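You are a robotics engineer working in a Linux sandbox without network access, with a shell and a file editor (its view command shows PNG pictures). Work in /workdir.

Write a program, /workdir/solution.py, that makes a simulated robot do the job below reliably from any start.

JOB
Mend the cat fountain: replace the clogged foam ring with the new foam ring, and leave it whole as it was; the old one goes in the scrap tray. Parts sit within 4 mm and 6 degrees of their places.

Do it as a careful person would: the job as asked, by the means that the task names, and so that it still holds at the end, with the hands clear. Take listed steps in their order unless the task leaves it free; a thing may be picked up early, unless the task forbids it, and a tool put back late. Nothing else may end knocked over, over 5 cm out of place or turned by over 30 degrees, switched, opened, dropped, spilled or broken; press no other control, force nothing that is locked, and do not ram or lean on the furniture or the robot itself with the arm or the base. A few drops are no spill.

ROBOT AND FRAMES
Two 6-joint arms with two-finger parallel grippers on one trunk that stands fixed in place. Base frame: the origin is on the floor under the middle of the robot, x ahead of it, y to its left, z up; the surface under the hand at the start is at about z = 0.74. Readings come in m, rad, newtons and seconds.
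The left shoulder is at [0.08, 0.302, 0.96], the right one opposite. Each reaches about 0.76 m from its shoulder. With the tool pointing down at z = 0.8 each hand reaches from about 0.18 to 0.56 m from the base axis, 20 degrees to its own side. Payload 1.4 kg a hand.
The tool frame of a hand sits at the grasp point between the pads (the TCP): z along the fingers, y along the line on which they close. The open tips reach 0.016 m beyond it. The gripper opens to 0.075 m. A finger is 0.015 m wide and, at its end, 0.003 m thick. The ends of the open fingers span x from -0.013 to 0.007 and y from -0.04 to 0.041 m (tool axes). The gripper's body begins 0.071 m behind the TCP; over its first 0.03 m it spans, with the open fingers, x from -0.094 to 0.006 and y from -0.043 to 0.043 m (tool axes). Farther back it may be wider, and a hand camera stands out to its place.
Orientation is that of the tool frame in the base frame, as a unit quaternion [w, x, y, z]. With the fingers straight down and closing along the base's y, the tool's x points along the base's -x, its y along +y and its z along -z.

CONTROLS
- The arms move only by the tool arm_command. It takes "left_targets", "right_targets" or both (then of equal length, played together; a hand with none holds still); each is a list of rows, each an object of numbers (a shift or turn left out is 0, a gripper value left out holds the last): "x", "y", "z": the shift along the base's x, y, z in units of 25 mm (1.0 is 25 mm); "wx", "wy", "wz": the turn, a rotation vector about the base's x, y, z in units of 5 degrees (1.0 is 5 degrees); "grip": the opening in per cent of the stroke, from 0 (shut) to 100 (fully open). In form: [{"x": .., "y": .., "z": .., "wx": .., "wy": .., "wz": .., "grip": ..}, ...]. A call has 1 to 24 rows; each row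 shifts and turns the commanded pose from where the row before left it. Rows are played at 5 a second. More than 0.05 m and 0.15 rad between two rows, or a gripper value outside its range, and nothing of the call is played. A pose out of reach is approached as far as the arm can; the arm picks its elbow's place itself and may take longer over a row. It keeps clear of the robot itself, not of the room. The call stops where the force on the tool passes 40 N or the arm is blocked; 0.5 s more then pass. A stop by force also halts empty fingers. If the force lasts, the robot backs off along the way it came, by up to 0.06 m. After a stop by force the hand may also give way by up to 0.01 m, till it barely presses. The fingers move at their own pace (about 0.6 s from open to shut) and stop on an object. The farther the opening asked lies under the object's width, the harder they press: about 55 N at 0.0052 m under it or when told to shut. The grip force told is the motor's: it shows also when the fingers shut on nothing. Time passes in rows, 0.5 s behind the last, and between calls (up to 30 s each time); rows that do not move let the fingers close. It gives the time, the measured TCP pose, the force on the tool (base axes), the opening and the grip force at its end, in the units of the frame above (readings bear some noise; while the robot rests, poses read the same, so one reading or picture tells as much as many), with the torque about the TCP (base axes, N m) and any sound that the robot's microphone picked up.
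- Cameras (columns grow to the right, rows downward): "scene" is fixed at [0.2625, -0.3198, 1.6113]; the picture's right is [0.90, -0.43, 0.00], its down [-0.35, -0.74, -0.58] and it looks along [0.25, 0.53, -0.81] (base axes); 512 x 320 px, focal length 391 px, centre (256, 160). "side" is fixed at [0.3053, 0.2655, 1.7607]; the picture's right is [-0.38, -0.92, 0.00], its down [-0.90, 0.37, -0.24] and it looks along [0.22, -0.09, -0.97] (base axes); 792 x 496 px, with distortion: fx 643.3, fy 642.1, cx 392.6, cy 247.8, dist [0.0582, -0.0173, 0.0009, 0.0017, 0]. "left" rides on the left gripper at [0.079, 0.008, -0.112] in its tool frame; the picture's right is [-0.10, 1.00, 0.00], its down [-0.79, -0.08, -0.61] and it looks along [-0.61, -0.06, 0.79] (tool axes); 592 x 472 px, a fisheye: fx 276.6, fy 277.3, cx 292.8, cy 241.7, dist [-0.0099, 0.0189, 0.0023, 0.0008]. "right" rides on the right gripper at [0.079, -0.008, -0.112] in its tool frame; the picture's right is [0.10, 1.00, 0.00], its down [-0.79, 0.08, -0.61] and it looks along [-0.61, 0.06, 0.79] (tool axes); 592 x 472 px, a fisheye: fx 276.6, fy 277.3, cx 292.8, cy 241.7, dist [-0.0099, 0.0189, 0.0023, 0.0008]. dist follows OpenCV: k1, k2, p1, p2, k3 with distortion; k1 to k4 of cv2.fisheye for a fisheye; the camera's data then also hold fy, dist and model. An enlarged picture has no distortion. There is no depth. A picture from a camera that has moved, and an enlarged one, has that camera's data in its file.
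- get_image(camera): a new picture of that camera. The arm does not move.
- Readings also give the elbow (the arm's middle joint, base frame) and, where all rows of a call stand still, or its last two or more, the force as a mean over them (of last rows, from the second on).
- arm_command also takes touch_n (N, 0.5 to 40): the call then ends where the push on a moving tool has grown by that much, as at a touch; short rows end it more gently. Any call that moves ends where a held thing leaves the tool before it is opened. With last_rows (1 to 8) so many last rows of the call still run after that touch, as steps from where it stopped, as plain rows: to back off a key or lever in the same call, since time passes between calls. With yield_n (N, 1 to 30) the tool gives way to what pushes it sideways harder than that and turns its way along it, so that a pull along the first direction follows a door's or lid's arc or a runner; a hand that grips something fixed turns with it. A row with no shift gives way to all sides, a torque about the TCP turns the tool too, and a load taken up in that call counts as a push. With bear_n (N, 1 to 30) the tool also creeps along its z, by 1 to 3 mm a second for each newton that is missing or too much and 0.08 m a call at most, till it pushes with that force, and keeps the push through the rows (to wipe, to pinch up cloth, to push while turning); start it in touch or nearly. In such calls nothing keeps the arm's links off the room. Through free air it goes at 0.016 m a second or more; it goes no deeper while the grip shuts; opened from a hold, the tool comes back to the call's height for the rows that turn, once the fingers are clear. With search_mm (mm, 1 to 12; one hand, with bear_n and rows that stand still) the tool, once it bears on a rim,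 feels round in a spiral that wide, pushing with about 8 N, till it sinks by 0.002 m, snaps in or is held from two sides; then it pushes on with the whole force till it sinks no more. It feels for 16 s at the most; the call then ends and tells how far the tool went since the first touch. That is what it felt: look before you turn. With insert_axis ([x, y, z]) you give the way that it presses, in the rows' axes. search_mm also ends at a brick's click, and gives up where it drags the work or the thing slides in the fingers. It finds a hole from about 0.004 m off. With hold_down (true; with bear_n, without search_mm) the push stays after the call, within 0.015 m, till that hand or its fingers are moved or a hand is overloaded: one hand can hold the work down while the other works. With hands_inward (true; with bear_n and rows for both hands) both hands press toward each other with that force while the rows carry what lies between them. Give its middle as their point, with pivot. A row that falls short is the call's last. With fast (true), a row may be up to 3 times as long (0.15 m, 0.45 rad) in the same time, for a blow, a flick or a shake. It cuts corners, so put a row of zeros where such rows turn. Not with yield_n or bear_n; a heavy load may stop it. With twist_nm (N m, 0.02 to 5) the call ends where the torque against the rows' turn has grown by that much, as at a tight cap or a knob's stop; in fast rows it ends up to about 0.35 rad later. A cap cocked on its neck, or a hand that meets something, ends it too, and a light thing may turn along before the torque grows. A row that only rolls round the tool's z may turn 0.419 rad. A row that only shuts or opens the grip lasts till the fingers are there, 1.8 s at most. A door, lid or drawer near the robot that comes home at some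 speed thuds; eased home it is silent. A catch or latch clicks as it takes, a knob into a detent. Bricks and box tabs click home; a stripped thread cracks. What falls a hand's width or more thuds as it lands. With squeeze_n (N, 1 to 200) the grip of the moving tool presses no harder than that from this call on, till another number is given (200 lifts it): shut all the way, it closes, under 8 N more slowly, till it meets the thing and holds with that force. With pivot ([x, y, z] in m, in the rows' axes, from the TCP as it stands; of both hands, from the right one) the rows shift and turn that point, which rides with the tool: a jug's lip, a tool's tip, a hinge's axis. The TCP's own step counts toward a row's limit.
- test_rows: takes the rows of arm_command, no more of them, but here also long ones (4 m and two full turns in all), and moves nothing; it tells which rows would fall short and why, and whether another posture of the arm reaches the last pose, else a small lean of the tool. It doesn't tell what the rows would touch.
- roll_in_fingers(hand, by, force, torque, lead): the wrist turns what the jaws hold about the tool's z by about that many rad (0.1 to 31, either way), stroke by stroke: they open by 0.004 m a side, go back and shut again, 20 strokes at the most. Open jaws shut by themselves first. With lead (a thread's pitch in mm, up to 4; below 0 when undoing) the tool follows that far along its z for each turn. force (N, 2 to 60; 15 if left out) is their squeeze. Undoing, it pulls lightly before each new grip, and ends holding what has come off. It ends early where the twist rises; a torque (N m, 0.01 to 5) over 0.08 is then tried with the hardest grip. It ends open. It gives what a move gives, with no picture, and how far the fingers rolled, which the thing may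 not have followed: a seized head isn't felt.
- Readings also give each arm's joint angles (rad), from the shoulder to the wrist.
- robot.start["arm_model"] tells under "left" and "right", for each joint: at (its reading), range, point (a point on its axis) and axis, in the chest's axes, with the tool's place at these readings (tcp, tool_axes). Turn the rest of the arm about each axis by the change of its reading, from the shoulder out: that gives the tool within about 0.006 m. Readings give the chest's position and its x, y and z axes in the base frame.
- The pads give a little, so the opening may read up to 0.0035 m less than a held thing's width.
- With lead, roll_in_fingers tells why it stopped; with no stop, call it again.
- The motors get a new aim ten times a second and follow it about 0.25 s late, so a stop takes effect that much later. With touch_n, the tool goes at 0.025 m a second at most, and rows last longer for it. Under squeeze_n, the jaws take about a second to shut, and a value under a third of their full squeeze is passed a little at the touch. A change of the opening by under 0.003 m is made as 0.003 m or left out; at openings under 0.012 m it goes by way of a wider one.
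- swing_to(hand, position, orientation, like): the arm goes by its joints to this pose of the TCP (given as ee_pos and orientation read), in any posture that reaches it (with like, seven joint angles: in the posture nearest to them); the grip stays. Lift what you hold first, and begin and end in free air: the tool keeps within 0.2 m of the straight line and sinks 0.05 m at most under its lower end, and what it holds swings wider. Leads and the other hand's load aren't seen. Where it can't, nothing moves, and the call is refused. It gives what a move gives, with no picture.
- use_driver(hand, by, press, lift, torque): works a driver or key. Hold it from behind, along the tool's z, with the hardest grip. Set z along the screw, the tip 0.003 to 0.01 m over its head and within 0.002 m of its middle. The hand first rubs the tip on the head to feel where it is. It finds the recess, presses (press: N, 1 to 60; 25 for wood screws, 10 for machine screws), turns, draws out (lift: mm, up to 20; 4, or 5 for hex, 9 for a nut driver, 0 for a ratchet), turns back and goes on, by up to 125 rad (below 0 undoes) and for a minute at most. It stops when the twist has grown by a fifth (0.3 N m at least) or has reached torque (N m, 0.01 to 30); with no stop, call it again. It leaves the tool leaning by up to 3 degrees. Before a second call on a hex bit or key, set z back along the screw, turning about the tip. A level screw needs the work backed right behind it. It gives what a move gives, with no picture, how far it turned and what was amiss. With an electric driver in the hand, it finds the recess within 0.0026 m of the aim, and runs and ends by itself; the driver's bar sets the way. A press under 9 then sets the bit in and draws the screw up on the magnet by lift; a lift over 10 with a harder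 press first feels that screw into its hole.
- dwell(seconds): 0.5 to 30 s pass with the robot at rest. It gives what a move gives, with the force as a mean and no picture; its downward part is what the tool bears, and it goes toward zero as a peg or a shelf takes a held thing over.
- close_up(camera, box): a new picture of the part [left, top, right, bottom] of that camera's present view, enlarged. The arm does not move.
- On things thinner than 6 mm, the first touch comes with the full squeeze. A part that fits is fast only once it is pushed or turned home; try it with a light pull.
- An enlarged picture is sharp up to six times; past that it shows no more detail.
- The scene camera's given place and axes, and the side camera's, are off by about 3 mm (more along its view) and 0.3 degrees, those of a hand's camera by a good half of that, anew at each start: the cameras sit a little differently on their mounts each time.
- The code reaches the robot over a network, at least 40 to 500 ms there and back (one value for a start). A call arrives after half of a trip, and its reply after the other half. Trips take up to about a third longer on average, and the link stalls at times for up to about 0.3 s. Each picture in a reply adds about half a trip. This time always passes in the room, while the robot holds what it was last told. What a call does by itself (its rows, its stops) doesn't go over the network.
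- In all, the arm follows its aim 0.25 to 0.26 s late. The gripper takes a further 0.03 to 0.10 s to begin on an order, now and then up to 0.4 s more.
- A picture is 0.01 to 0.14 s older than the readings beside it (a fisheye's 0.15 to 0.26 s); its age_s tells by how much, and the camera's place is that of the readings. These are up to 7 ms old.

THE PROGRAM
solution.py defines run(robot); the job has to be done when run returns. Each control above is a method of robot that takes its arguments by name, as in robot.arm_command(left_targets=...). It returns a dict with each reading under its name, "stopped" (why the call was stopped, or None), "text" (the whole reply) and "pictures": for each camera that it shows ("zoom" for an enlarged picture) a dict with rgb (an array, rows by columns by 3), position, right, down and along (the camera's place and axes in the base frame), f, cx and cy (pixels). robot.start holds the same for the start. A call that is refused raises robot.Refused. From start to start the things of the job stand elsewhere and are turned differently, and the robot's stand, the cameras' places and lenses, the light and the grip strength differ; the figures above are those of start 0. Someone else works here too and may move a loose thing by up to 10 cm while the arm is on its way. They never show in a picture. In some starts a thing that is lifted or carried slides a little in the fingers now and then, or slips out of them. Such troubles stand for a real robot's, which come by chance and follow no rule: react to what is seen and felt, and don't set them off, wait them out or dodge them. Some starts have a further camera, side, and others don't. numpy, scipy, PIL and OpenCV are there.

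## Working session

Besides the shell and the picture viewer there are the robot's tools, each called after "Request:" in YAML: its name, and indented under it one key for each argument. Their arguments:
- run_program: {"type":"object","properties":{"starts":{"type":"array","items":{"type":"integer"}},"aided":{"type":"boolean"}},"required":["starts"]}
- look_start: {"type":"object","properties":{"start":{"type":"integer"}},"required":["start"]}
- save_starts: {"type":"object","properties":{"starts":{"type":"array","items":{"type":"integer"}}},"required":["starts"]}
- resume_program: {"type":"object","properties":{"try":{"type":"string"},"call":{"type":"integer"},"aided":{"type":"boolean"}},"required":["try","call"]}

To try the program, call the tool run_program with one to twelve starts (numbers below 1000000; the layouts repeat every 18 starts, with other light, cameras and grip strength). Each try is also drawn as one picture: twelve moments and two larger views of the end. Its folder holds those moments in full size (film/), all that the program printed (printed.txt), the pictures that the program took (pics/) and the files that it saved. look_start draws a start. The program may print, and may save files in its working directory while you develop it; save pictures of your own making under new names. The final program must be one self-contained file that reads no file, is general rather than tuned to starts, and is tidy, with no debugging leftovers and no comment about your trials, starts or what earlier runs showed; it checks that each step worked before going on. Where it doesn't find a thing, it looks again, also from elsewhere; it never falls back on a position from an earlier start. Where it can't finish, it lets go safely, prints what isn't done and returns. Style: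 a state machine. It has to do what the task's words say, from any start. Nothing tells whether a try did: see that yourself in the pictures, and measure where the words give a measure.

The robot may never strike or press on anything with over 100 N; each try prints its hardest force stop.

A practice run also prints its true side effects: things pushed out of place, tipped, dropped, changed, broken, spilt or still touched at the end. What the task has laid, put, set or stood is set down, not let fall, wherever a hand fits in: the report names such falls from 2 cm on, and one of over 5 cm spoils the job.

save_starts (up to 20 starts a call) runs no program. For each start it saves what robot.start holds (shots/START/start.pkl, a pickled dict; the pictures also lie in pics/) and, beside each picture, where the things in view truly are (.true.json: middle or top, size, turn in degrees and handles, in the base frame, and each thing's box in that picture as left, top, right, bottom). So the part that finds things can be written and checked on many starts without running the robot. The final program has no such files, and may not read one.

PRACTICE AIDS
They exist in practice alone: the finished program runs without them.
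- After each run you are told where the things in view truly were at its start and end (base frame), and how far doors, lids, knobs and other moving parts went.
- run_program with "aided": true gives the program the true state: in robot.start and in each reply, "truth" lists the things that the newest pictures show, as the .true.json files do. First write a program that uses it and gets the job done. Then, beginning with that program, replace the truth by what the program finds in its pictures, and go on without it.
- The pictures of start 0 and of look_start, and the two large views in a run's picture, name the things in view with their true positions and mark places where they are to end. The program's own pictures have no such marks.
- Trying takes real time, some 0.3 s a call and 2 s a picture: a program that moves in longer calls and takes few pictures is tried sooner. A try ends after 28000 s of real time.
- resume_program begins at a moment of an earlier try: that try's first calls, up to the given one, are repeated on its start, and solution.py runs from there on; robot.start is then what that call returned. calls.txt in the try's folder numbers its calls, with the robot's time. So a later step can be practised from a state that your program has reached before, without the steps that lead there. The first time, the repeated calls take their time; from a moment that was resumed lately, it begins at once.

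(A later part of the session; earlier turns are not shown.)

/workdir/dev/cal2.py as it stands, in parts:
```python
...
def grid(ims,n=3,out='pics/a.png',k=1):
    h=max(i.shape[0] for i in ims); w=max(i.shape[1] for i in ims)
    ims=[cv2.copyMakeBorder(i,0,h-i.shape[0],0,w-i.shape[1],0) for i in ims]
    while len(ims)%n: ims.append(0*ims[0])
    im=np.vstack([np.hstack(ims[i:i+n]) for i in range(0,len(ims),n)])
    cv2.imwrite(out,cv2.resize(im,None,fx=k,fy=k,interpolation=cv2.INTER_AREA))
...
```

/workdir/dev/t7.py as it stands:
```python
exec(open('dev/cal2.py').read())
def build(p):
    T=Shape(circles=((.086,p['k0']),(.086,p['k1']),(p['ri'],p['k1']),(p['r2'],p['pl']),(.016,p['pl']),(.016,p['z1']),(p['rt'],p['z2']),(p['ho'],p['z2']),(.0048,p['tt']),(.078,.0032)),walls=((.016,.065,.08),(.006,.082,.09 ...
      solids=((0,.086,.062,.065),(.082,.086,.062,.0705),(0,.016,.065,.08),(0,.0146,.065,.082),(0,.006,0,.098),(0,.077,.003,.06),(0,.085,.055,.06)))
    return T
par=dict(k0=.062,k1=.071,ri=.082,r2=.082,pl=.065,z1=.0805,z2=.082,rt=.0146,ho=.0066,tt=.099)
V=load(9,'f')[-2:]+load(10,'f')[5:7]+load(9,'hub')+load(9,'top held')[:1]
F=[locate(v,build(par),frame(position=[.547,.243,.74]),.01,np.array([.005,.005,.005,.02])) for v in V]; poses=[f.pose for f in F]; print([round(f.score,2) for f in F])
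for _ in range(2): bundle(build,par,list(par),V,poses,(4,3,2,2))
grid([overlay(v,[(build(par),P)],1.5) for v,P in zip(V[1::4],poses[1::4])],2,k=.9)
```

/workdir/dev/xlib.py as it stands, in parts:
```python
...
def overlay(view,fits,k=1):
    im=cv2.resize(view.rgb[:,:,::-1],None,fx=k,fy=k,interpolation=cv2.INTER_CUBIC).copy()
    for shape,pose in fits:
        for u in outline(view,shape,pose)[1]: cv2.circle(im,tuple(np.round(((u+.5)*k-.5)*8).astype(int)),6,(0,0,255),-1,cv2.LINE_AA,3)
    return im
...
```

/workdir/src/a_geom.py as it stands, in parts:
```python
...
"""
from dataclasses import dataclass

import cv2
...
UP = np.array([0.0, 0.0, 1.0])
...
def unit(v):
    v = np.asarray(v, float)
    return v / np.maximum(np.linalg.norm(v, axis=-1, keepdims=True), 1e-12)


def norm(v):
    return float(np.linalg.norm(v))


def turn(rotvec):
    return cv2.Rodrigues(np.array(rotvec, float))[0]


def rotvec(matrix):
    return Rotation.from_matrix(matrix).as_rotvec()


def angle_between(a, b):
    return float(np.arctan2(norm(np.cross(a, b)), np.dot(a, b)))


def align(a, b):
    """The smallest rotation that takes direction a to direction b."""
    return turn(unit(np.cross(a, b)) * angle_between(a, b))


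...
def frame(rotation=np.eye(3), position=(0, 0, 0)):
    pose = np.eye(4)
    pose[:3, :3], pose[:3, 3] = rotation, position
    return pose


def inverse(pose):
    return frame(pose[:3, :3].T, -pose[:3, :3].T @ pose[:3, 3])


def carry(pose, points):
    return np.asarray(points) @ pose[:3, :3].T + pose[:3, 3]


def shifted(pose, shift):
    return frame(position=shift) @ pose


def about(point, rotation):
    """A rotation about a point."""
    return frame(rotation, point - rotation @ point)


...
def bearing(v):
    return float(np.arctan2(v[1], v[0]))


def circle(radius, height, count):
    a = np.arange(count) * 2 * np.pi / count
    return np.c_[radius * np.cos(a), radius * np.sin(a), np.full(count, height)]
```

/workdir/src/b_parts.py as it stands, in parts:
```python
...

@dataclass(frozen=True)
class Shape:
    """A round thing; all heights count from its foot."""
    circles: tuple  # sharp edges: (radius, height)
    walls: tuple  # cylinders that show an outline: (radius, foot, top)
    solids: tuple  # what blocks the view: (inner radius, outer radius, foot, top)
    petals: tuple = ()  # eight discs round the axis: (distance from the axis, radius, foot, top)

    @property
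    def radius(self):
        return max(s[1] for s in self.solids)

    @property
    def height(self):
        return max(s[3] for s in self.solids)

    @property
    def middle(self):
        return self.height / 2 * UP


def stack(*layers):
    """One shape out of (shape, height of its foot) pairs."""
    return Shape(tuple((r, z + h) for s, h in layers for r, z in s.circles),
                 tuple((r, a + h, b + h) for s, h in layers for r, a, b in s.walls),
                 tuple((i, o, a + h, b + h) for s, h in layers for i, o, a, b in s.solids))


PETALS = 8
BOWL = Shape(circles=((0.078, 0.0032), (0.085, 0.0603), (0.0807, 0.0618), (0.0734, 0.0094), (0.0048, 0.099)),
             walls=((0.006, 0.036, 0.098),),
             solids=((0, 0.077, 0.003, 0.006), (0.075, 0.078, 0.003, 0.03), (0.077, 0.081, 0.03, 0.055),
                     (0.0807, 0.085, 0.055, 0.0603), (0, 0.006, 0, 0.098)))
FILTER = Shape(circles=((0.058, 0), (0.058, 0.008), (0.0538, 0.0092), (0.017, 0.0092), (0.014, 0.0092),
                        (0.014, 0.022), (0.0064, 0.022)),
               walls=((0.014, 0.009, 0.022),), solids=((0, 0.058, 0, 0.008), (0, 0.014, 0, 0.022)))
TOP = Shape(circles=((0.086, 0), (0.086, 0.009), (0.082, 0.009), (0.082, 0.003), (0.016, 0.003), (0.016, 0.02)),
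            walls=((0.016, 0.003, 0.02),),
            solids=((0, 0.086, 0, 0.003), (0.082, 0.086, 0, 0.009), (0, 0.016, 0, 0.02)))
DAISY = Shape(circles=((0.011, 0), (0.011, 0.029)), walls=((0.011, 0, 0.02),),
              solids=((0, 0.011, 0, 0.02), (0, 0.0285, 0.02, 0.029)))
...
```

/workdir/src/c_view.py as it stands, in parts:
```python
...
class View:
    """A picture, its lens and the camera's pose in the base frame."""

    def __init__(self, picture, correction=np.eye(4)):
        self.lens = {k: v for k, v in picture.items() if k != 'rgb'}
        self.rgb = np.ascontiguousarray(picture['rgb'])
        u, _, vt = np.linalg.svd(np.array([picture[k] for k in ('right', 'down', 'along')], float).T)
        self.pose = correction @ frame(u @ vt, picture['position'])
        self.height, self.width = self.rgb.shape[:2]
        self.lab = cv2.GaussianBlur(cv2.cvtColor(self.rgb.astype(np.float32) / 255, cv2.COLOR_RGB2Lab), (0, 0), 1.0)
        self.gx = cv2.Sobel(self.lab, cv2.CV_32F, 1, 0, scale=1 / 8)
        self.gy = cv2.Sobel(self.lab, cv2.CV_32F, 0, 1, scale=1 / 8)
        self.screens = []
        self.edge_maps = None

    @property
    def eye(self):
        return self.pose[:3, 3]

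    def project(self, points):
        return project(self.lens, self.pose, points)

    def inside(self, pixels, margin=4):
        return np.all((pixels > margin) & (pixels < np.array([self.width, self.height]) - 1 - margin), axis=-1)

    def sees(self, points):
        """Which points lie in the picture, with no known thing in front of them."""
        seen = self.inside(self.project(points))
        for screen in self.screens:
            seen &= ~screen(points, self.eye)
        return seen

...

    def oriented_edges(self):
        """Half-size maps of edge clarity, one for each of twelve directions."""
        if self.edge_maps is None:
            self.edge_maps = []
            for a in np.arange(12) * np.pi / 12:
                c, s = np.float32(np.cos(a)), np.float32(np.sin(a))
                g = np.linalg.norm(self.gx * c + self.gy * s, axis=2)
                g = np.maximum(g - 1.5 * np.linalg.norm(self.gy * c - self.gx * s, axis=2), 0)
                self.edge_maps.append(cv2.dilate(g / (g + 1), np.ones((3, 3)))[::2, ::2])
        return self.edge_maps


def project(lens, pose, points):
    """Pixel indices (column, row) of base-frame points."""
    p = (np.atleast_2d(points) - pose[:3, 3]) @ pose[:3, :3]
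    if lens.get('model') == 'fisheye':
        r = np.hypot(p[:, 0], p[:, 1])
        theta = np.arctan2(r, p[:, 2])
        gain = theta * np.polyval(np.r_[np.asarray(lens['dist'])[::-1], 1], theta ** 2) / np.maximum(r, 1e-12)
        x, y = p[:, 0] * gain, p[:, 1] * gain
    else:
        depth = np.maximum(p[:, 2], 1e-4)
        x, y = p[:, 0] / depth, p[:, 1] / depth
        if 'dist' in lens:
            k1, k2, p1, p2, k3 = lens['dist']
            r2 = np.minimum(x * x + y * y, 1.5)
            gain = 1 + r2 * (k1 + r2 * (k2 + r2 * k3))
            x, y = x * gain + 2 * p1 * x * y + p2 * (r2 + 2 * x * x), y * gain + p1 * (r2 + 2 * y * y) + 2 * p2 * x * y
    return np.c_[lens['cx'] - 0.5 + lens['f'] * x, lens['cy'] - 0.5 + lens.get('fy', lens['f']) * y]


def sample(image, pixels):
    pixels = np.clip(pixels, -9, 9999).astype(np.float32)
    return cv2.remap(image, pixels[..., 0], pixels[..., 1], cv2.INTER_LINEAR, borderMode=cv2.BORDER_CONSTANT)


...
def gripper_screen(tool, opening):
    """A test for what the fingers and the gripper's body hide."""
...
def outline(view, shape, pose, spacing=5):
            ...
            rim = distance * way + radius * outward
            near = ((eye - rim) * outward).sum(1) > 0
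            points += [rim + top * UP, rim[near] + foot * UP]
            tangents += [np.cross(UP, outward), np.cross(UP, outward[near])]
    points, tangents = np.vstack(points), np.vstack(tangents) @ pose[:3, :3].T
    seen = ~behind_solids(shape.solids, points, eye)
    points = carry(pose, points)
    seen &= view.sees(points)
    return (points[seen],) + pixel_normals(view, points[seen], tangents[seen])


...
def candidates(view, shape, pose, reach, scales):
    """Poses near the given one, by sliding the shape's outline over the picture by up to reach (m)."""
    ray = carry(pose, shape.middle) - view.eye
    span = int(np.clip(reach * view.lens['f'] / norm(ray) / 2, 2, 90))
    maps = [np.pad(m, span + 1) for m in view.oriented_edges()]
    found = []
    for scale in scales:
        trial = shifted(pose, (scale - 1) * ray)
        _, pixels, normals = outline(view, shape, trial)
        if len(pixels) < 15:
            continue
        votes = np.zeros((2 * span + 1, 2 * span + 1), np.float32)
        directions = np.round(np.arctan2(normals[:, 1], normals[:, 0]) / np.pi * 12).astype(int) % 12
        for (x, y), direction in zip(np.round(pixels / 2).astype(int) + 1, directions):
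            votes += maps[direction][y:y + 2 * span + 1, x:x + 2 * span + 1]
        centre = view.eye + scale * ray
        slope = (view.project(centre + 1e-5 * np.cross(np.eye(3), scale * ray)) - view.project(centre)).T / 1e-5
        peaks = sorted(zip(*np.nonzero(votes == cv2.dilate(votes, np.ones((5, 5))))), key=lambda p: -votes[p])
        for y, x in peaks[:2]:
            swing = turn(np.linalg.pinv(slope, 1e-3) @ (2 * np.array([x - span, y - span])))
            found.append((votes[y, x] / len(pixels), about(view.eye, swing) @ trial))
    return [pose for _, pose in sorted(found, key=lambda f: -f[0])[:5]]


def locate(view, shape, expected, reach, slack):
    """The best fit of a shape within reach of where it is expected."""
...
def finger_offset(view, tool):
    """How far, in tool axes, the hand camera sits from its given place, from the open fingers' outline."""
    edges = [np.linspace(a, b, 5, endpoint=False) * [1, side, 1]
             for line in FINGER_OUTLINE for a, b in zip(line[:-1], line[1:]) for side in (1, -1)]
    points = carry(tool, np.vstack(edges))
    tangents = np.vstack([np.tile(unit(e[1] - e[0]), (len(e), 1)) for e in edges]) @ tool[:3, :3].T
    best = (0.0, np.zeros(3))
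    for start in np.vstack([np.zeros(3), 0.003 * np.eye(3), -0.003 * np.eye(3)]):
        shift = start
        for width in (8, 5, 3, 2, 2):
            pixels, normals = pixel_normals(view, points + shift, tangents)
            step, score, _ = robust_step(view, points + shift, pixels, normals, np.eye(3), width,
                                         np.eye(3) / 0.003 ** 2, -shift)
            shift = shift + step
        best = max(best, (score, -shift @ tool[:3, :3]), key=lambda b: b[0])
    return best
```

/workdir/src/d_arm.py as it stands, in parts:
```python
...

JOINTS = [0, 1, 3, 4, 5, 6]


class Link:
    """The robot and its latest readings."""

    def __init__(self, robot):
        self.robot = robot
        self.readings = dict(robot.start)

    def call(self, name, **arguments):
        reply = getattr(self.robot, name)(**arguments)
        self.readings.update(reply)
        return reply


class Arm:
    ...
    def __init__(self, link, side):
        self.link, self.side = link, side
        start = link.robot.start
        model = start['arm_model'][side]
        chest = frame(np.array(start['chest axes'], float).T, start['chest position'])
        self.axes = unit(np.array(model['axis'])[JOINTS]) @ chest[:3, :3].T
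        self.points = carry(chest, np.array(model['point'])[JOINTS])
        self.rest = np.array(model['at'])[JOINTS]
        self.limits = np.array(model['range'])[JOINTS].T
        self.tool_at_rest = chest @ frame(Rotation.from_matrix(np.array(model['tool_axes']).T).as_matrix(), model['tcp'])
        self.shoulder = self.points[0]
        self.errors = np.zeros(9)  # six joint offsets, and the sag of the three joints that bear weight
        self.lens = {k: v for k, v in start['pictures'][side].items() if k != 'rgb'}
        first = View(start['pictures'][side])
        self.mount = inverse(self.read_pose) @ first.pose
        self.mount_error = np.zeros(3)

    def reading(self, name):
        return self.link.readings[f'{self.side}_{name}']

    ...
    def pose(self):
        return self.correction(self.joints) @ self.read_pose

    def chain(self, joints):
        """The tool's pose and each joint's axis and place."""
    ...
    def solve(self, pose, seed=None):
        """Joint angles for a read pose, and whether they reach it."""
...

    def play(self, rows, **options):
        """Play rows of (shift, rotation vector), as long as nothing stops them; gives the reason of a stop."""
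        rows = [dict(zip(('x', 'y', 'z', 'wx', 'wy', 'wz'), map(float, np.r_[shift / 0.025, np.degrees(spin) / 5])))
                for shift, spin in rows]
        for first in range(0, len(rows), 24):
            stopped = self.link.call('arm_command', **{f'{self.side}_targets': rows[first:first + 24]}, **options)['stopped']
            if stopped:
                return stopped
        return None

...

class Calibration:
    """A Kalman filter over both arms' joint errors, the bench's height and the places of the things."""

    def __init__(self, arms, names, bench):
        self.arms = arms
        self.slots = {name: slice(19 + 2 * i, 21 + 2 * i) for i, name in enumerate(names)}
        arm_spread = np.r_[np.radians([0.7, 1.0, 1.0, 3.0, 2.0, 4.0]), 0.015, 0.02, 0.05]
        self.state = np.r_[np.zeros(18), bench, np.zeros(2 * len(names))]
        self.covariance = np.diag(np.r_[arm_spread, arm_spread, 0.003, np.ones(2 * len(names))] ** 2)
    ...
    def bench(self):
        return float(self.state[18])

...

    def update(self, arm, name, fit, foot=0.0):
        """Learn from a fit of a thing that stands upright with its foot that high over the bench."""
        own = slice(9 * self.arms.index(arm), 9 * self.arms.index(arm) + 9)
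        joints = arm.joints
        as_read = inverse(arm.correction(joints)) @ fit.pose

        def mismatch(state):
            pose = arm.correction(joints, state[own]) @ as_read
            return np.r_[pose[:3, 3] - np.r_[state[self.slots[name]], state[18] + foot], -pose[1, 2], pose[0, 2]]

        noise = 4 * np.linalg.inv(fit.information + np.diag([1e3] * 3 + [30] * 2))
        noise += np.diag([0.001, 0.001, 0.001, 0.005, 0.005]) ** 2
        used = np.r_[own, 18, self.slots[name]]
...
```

View /workdir/pics/a.png

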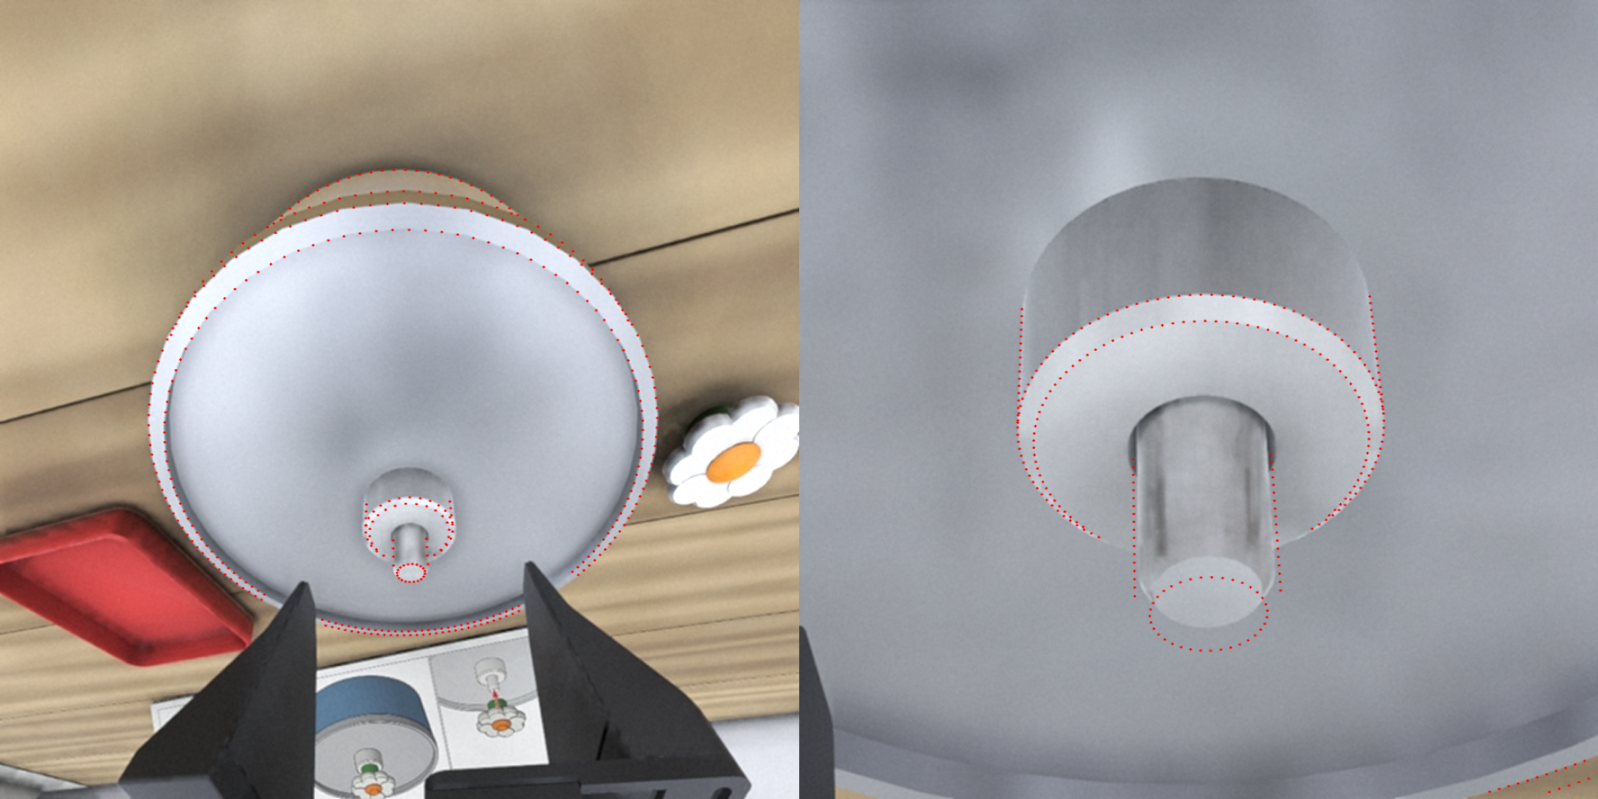

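```bash
cd /workdir && python3 - <<'EOF'
s=open('dev/t7.py').read()
s=s.replace("solids=((0,.086,.062,.065),(.082,.086,.062,.0705),(0,.016,.065,.08),(0,.0146,.065,.082),(0,.006,0,.098)","solids=((0,.086,.062,p['pl']),(.082,.086,.062,.0705),(0,.016,.064,p['z1']),(0,.0146,.065,p['z2']),(0,.006,0,.097)")
s=s.replace("pl=.065,z1=.0805,z2=.082,rt=.0146,ho=.0066,tt=.099","pl=.066,z1=.0815,z2=.083,rt=.0146,ho=.0066,tt=.0985").replace("(4,3,2,2)","(8,6,4,3,2,2)")
s=s.replace("grid([overlay(v,[(build(par),P)],1.5) for v,P in zip(V[1::4],poses[1::4])],2,k=.9)","grid([overlay(V[1],[(build(par),poses[1])],2)[500:1000,300:800],overlay(V[5],[(build(par),poses[5])],1)[50:550,50:550]],2)")
open('dev/t7.py','w').write(s)
EOF
python3 dev/t7.py
```

```text
[0.55, 0.57, 0.57, 0.59, 0.42, 0.4, 0.43]
{'k0': 0.0628, 'k1': 0.0714, 'ri': 0.0818, 'r2': 0.0819, 'pl': 0.0648, 'z1': 0.0793, 'z2': 0.0808, 'rt': 0.0147, 'ho': 0.0066, 'tt': 0.0971}
0:q0.61/-0.08 1:q0.83/0.11 2:q0.75/-0.09 3:q0.53/-0.20 4:q0.43/0.12 5:q0.62/-0.04 6:q0.30/-0.39 7:q0.63/-0.24 8:q0.17/-0.92 9:q0.84/0.01 100:q0.49/0.01 101:q0.17/-0.07
{'k0': 0.0626, 'k1': 0.0711, 'ri': 0.0818, 'r2': 0.0818, 'pl': 0.0648, 'z1': 0.0793, 'z2': 0.0808, 'rt': 0.0146, 'ho': 0.0066, 'tt': 0.0971}
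0:q0.61/-0.05 1:q0.88/0.11 2:q0.80/-0.08 3:q0.57/-0.19 4:q0.40/0.11 5:q0.64/-0.04 6:q0.29/-0.38 7:q0.68/-0.36 8:q0.19/-0.35 9:q0.71/-0.00 100:q0.49/-0.04 101:q0.17/-0.19
```

View /workdir/pics/a.png

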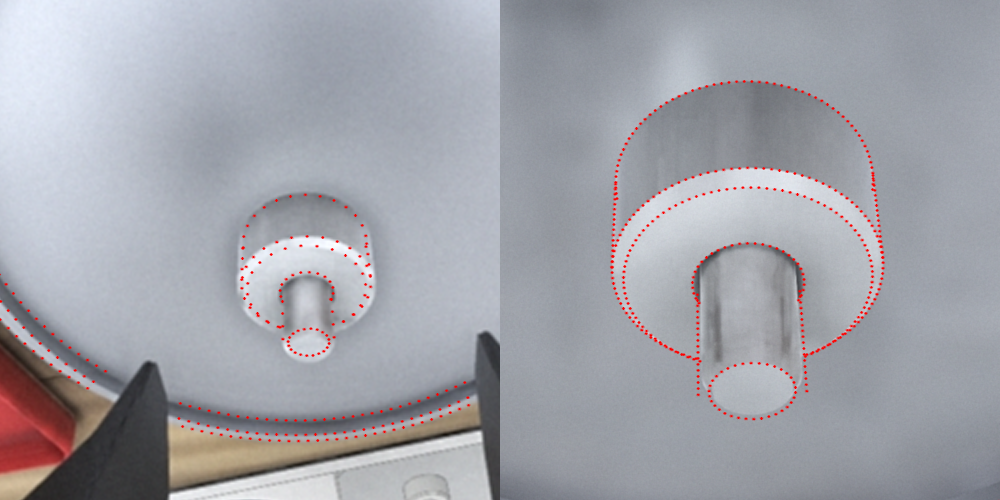

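```bash
cd /workdir
python3 - <<'EOF'
s=open('src/b_parts.py').read()
a=s.index("PETALS = 8"); b=s.index("FINGER_OUTLINE")
s=s[:a]+'''@dataclass(frozen=True)
class Part:
    name: str
    shape: Shape
    colour: str
    seat: float  # the height of its foot in the whole fountain
    entry: float  # the height of its foot where it meets the tube or the pump
    play: float  # how far off centre it may be there
    hold: float  # how far over its foot it is gripped
    depth: float  # how far beyond the TCP the pads meet it
    width: float
    squeeze: float
    symmetry: float  # the turn after which it looks the same


PETALS = 8
TUBE_TOP = 0.0985
BOWL = Shape(circles=((0.078, 0.0032), (0.085, 0.0603), (0.0807, 0.0618), (0.0734, 0.0094), (0.02, 0.0065),
                      (0.02, 0.0333), (0.0048, TUBE_TOP)),
             walls=((0.02, 0.0065, 0.0333), (0.006, 0.036, 0.097)),
             solids=((0, 0.077, 0.003, 0.006), (0.075, 0.078, 0.003, 0.03), (0.077, 0.081, 0.03, 0.055),
                     (0.0807, 0.085, 0.055, 0.0603), (0, 0.02, 0.006, 0.0333), (0, 0.006, 0, TUBE_TOP)))
RING_SHAPE = Shape(circles=((0.029, 0), (0.029, 0.028), (0.0217, 0.028)), walls=((0.029, 0, 0.028),),
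                   solids=((0.0217, 0.029, 0, 0.028),))
FILTER_SHAPE = Shape(circles=((0.058, 0), (0.058, 0.008), (0.0538, 0.0092), (0.017, 0.0092), (0.014, 0.0092),
                              (0.014, 0.022), (0.0064, 0.022)),
                     walls=((0.014, 0.009, 0.022),), solids=((0, 0.058, 0, 0.008), (0, 0.014, 0, 0.022)))
TOP_SHAPE = Shape(circles=((0.086, 0.0006), (0.086, 0.0091), (0.0818, 0.0091), (0.0818, 0.003), (0.016, 0.0033),
                           (0.016, 0.0183), (0.0066, 0.0198)),
                  walls=((0.016, 0.0033, 0.0183),),
                  solids=((0, 0.086, 0.0006, 0.003), (0.0818, 0.086, 0.0006, 0.0091), (0, 0.016, 0, 0.0183),
                          (0, 0.0146, 0, 0.0198)))
DAISY_SHAPE = Shape(circles=((0.011, 0), (0.0108, 0.029)), walls=((0.011, 0, 0.02),),
                    solids=((0, 0.011, 0, 0.02), (0, 0.026, 0.0215, 0.028)), petals=(0.018, 0.009, 0.0203, 0.0285))

OLD_RING = Part('clogged ring', RING_SHAPE, 'dark', 0.006, 0.036, 0.004, 0.023, 0.01, 0.0575, 8, np.pi / 18)
NEW_RING = Part('new ring', RING_SHAPE, 'yellow', 0.006, 0.036, 0.004, 0.023, 0.01, 0.0575, 8, np.pi / 18)
FILTER = Part('filter', FILTER_SHAPE, 'grey', 0.036, TUBE_TOP, 0.0016, 0.0202, 0.01, 0.027, 40, np.pi / 3)
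TOP = Part('top', TOP_SHAPE, 'grey', 0.062, TUBE_TOP, 0.0016, 0.0147, 0.01, 0.0325, 50, np.pi / 18)
DAISY = Part('daisy', DAISY_SHAPE, 'grey', 0.082, TUBE_TOP, 0.0016, 0.0245, 0.005, 0.055, 15, 2 * np.pi / PETALS)
AS_FOUND = (OLD_RING, FILTER, TOP, DAISY)
MENDED = (NEW_RING, FILTER, TOP, DAISY)

TRAY_SIZE = np.array([0.11, 0.13])
TRAY_HEIGHT, TRAY_FLOOR = 0.025, 0.004

FULL_OPENING = 0.075
FINGERTIP = np.array([0, 0, 0.016])
HAND_BALLS = np.array(  # x, y, z in the tool frame, and radius: fingers, body, wrist and camera
    [[x, side * y, z, r] for side in (1, -1) for x, y, z, r in (
        (-1, 40, 8, 8), (-8, 44, -15, 15), (-16, 48, -42, 22), (-22, 38, -85, 34), (-66, 20, -92, 30))]
    + [[-44, 0, -150, 42], [-44, 0, -220, 50], [38, 0, -115, 20], [79, 0, -112, 27]]) / 1000
'''+s[b:]
open('src/b_parts.py','w').write(s)

s=open('src/d_arm.py').read()
s=s.replace('''JOINTS = [0, 1, 3, 4, 5, 6]
''','''JOINTS = [0, 1, 3, 4, 5, 6]
STIFFNESS = np.array([80.0, 80, 80, 10, 10, 10])  # N m per rad


class Trouble(Exception):
    """A step did not go as it should."""
''')
s=s.replace('''    """The robot and its latest readings."""
''','''    """The robot, its latest readings and the sounds it has heard."""
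''')
s=s.replace('''        self.readings = dict(robot.start)

''','''        self.readings = dict(robot.start)
        self.sounds = ''

''')
s=s.replace('''        self.readings.update(reply)
''','''        self.readings.update(reply)
        self.sounds += ''.join(line for line in reply['text'].splitlines() if line.startswith('heard'))
''')
s=s.replace('''        self.mount_error = np.zeros(3)
''','''        score, offset = finger_offset(first, self.read_pose)
        self.mount_error = offset if score > 0.5 else np.zeros(3)
''')
s=s.replace('''    @property
    def read_pose(self):''','''    @property
    def push(self):
        """How hard the tool pushes down, friction included."""
        return self.reading('ft_force')[2]

    @property
    def read_pose(self):''')
a=s.index("    def play(self"); b=s.index("class Calibration")
s=s[:a]+'''    def heading_to(self, point):
        return bearing(point[:2] - self.shoulder[:2])

    def reaches(self, pose, spare):
        """Whether the arm gets to a pose, and spare (m) beyond it, well within its joints' ranges."""
        heading = self.heading_to(pose[:3, 3])
        joints = np.array([-heading, 0.5, 1.5, 0.7, np.pi / 2, 0])
        for trial in (pose, shifted(pose, spare * ahead(heading))):
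            joints, reached = self.solve(inverse(self.correction(joints)) @ trial, joints)
            if not reached or np.any(joints < self.limits[0] + 0.1) or np.any(joints > self.limits[1] - 0.1):
                return False
        return True

    def play(self, rows, **options):
        """Play rows of (shift, rotation vector)."""
        rows = [dict(zip(('x', 'y', 'z', 'wx', 'wy', 'wz'), map(float, np.r_[shift / 0.025, np.degrees(spin) / 5])))
                for shift, spin in rows]
        for first in range(0, len(rows), 24):
            reply = self.link.call('arm_command', **{f'{self.side}_targets': rows[first:first + 24]}, **options)
            if reply['stopped']:
                raise Trouble(reply['stopped'])

    def move(self, *waypoints, step=0.03):
        """Go through the waypoints in straight lines."""
        poses = [self.read_pose, *map(self.to_read, waypoints)]
        self.play([row for a, b in zip(poses, poses[1:]) for row in rows_between(a, b, step)])

    def settle(self, pose, tolerance, tries=8):
        """Go to a pose and work off what the soft joints leave; height and tilt count for less."""
        for _ in range(tries):
            shift, spin = difference(self.pose, pose)
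            if max(norm(shift[:2]), abs(shift[2]) / 2, norm(spin) * 0.07) < tolerance:
                return True
            self.move(pose)
        return False

    def lower(self, pose, step, limit=5.0):
        """Sink along the plumb line through a pose, down to it or till the push passes limit (N).

        Gives the height that is left.
        """
        for _ in range(40):
            left = self.pose[2, 3] - pose[2, 3]
            if left < 0.0007 or self.push > limit:
                break
            self.move(shifted(pose, max(left - step, min(left - 0.003, 0)) * UP))
        return self.pose[2, 3] - pose[2, 3]

    def lift(self, height, step=0.01, limit=8.0):
        """Rise along the plumb line, unless something holds the tool down with limit (N)."""
        start = self.pose
        for _ in range(40):
            risen = self.pose[2, 3] - start[2, 3]
            if risen > height - 0.002:
                return
            if -self.push > limit:
                break
            self.move(shifted(start, min(risen + step, height) * UP))
        raise Trouble('something holds the hand down')

    def bent(self, joints, force, moment=np.zeros(3), point=np.zeros(3)):
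        """The pose to command so that the joints bear this load at a point of the tool."""
        tool, axes, points = self.chain(joints)
        return self.chain(joints + (np.cross(axes, carry(tool, point) - points) @ force + axes @ moment) / STIFFNESS)[0]

    def relax(self):
        """Stop pushing on whatever the tool touches."""
        load = self.bent(self.joints, np.array(self.reading('ft_force')), np.array(self.reading('moment')))
        self.play(rows_between(self.chain(self.joints)[0], load, 0.03))

    def grip(self, opening, **options):
        row = {'grip': float(np.clip(100 * opening / FULL_OPENING, 0, 100))}
        self.link.call('arm_command', **{f'{self.side}_targets': [row]}, **options)

    def shoot(self, tool='get_image', key=None, **arguments):
        picture = self.link.call(tool, camera=self.side, **arguments)['pictures'][key or self.side]
        return Shot(self, View(picture), self.joints, self.read_pose, self.opening)

    def close_up(self, points, margin):
        """An enlarged picture of these points and margin (m) around them."""
        camera = self.pose @ self.mount
        pixels = project(self.lens, camera, points)
        pad = margin * self.lens['f'] / norm(points.mean(0) - camera[:3, 3])
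        middle, half = (pixels.min(0) + pixels.max(0)) / 2, np.clip(np.ptp(pixels, axis=0).max() / 2 + pad, 55, 170)
        size = 2 * np.array([self.lens['cx'], self.lens['cy']]) - 16
        low = np.clip(middle - half, 0, size - 2 * half)
        return self.shoot('close_up', 'zoom', box=[int(v) for v in (*low, *(low + 2 * half))])


def rows_between(first, last, step):
    shift, spin = difference(first, last)
    count = int(np.ceil(max(norm(shift) / step, norm(spin) / 0.1, 1)))
    return [(shift / count, spin / count)] * count


@dataclass
class Shot:
    """A hand camera's picture, with the readings it was taken at."""
    arm: Arm
    as_read: View
    joints: np.ndarray
    read_pose: np.ndarray
    opening: float

    @property
    def view(self):
        """The picture, placed by the arm's present calibration."""
        correction = self.arm.correction(self.joints)
        tool, view = correction @ self.read_pose, copy(self.as_read)
        view.pose = shifted(correction @ view.pose, tool[:3, :3] @ self.arm.mount_error)
        view.screens = [gripper_screen(tool, self.opening)]
        return view


'''+s[b:]
s=s.replace('''    def update(self, arm, name, fit, foot=0.0):
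        """Learn from a fit of a thing that stands upright with its foot that high over the bench."""
        own = slice(9 * self.arms.index(arm), 9 * self.arms.index(arm) + 9)
        joints = arm.joints
''','''    def update(self, shot, name, fit):
        """Learn from a fit of a thing that stands on the bench; gives how unlikely it is, and its pose."""
        arm, joints = shot.arm, shot.joints
        own = slice(9 * self.arms.index(arm), 9 * self.arms.index(arm) + 9)
        self.covariance[self.slots[name], self.slots[name]] += 0.0005 ** 2 * np.eye(2)
''').replace("state[18] + foot]","state[18]]")
open('src/d_arm.py','w').write(s)

s=open('src/a_geom.py').read()
s=s.replace("from dataclasses import dataclass\n","from collections import Counter\nfrom copy import copy\nfrom dataclasses import dataclass\nfrom enum import Enum\nfrom functools import cached_property\n")
s=s.replace('''def about(point''','''def difference(first, last):
    """The shift and the rotation vector that lead from one pose to another."""
    return last[:3, 3] - first[:3, 3], rotvec(last[:3, :3] @ first[:3, :3].T)


def about(point''')
s=s.replace('''def circle(radius''','''def ahead(heading):
    return np.array([np.cos(heading), np.sin(heading), 0.0])


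def upright(position, yaw=0.0):
    return frame(turn(yaw * UP), position)


def yaw_of(pose):
    return bearing(align(pose[:3, 2], UP) @ pose[:3, 0])


def tilt_of(pose):
    return angle_between(pose[:3, 2], UP)


def circle(radius''')
open('src/a_geom.py','w').write(s)

s=open('src/c_view.py').read()
s=s.replace("def __init__(self, picture, correction=np.eye(4)):","def __init__(self, picture):").replace("self.pose = correction @ frame(","self.pose = frame(")
s=s.replace("        self.edge_maps = None\n","")
a=s.index("    def oriented_edges"); b=s.index("def project(lens")
s=s[:a]+'''    @cached_property
    def oriented_edges(self):
        """Half-size maps of edge clarity, one for each of twelve directions."""
        maps = []
        for a in np.arange(12) * np.pi / 12:
            c, s = np.float32(np.cos(a)), np.float32(np.sin(a))
            g = np.linalg.norm(self.gx * c + self.gy * s, axis=2)
            g = np.maximum(g - 1.5 * np.linalg.norm(self.gy * c - self.gx * s, axis=2), 0)
            maps.append(cv2.dilate(g / (g + 1), np.ones((3, 3)))[::2, ::2])
        return maps


'''+s[b:]
s=s.replace("view.oriented_edges()","view.oriented_edges")
s=s.replace("return (points[seen],) + pixel_normals","return (points[seen],) + pixel_normals")
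open('src/c_view.py','w').write(s)
EOF
cat > src/e_bench.py <<'EOF'
# ---------------------------------------------------------------- the bench from above

CELL = 0.005
CORNER = np.array([0.1, -0.6])
CELLS = np.stack(np.meshgrid(np.arange(160), np.arange(300), indexing='ij'), -1) * CELL + CORNER
UNKNOWN_HEIGHT = 0.1  # taken for things that are no part of the job


def cell_points(height):
    return np.c_[CELLS.reshape(-1, 2), np.full(CELLS[..., 0].size, height)]


def cell_value(grid, points):
    cells = np.round((np.asarray(points)[..., :2] - CORNER) / CELL).astype(int).clip(0, np.array(grid.shape) - 1)
    return grid[cells[..., 0], cells[..., 1]]


def disc(centre, radius):
    return np.linalg.norm(CELLS - centre[:2], axis=-1) <= radius


def distance_to(mask):
    return cv2.distanceTransform(np.uint8(~mask), cv2.DIST_L2, 5) * CELL


def tones(view, points):
    """Redness, blueness and lightness at these points, as logarithms."""
    rgb = np.log(cv2.GaussianBlur(view.rgb.astype(np.float32), (0, 0), 1.0) + 4)
    red, green, blue = sample(rgb, view.project(points).reshape(-1, 1, 2) if len(points) < 30000
                              else view.project(points).reshape(CELLS.shape)).reshape(-1, 3).T
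    return np.c_[red - green, blue - green, green]


def wood_tone(view, bench):
    """The tone of the bench: the commonest warm one in front of the robot."""
    points = cell_points(bench)[::7]
    points = points[(abs(points[:, 0] - 0.48) < 0.2) & (abs(points[:, 1] - 0.15) < 0.45)]
    points = points[view.sees(points)]
    if len(points) < 30:
        return None
    found = tones(view, points)
    warmth = found[:, 0] - found[:, 1]
    tone = np.median(found[warmth >= np.median(warmth)], axis=0)
    for _ in range(4):
        miss = np.linalg.norm((found - tone) / [0.08, 0.13, 0.6], axis=1)
        tone = found[miss <= max(1, np.quantile(miss, 0.1))].mean(0)
    return tone


def colour_map(view, colour, bench, height=0.0):
    """Which cells show a colour at that height over the bench, and which are seen at all."""
    points, wood = cell_points(bench + height), wood_tone(view, bench)
    if wood is None:
        return np.zeros(CELLS.shape[:2], bool), np.zeros(CELLS.shape[:2], bool)
    red, blue, light = (tones(view, points) - wood).T
    is_wood = (np.hypot(red / 0.1, blue / 0.17) < 1) & (light > -0.7) & (light < 0.5)
    shows = {'wood': is_wood,
             'grey': ~is_wood & (red < 0) & (red > -0.45) & (blue > 0.1),
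             'dark': (light < -0.35) & (abs(red) < 0.25) & (blue < 0.25),
             'yellow': (blue < -0.35) & (red < 0.25),
             'red': red > 0.45}[colour]
    steep = unit(view.eye - points)[:, 2] > 0.3
    seen = (view.sees(points) & steep).reshape(CELLS.shape[:2])
    return shows.reshape(seen.shape) & seen, seen


def blobs(view, colour, radius, bench, height, count=4):
    """The likeliest places for a patch of that colour and size, set in other colours."""
    shows = np.float32(colour_map(view, colour, bench, height)[0])
    span = int((radius + 0.025) / CELL)
    apart = np.hypot(*np.mgrid[-span:span + 1, -span:span + 1]) * CELL
    inner, outer = apart <= radius, (apart > radius + CELL) & (apart <= radius + 0.025)
    match = cv2.filter2D(shows, -1, inner / inner.sum() - outer / outer.sum())
    peaks = np.argwhere((match == cv2.dilate(match, np.ones((span + 1, span + 1)))) & (match > 0.15))
    return [np.r_[CELLS[i, j], bench] for i, j in sorted(peaks, key=lambda p: -match[p[0], p[1]])[:count]]


def sightings(views, shape, colour, bench, height):
    """Places where a shape may stand, as (place, {view's number: fit}); those that most views agree on first."""
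    groups = []
    for number, view in enumerate(views):
        for place in blobs(view, colour, shape.radius, bench, height):
            fit = locate(view, shape, upright(place), 0.025, np.array([0.02, 0.02, 0.012, 0.07]))
            if fit.score > 0.3:
                group = next((fits for first, fits in groups if norm(first - place) < 0.06), None)
                if group is None:
                    groups.append((place, {number: fit}))
                elif number not in group or group[number].score < fit.score:
                    group[number] = fit
    return sorted(groups, key=lambda group: -sum(fit.score - 0.25 for fit in group[1].values()))


def tray_in(view, bench):
    """The scrap tray in a view, as (how well its size fits, its pose), or None."""
    red = np.uint8(colour_map(view, 'red', bench, 0.003)[0] & colour_map(view, 'red', bench, TRAY_HEIGHT - 0.002)[0])
    red = cv2.morphologyEx(red, cv2.MORPH_CLOSE, np.ones((3, 3)))
    found = []
    for contour in cv2.findContours(red, cv2.RETR_EXTERNAL, cv2.CHAIN_APPROX_NONE)[0]:
        middle, size, angle = cv2.minAreaRect(np.ascontiguousarray(contour[:, 0, ::-1]))
        size = (np.array(size) + 0.5) * CELL
        misfit = abs(np.sort(size) - TRAY_SIZE).max()
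        if misfit < 0.03:
            yaw = np.radians(angle) + (np.pi / 2 if size[0] > size[1] else 0)
            found.append((misfit, upright(np.r_[np.array(middle) * CELL + CORNER, bench], yaw)))
    return min(found, key=lambda f: f[0], default=None)


class BenchMap:
    """Where the bench is bare, and where things stand that are no part of the job."""

    def __init__(self, views, bench, known):
        votes = sum(np.uint8(colour_map(view, 'wood', bench)[0]) for view in views)
        bare = cv2.morphologyEx(np.uint8(votes >= 2), cv2.MORPH_CLOSE, np.ones((3, 3)))
        broad = cv2.morphologyEx(bare, cv2.MORPH_OPEN, np.ones((9, 9)))
        _, labels, stats, _ = cv2.connectedComponentsWithStats(broad)
        if len(stats) < 2:
            raise Trouble('no bare bench is in view')
        largest = np.uint8(labels == 1 + stats[1:, cv2.CC_STAT_AREA].argmax())
        top = cv2.fillConvexPoly(np.zeros_like(bare), cv2.convexHull(cv2.findNonZero(largest)), 1) > 0
        bare = (bare > 0) & top
        for centre, radius, _ in known:
            bare |= top & disc(centre, radius + 0.02)
        self.room = distance_to(~bare)
        self.gap = distance_to(cv2.morphologyEx(np.uint8(top & ~bare), cv2.MORPH_OPEN, np.ones((4, 4))) > 0)
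EOF
```

```text
(no output)
```

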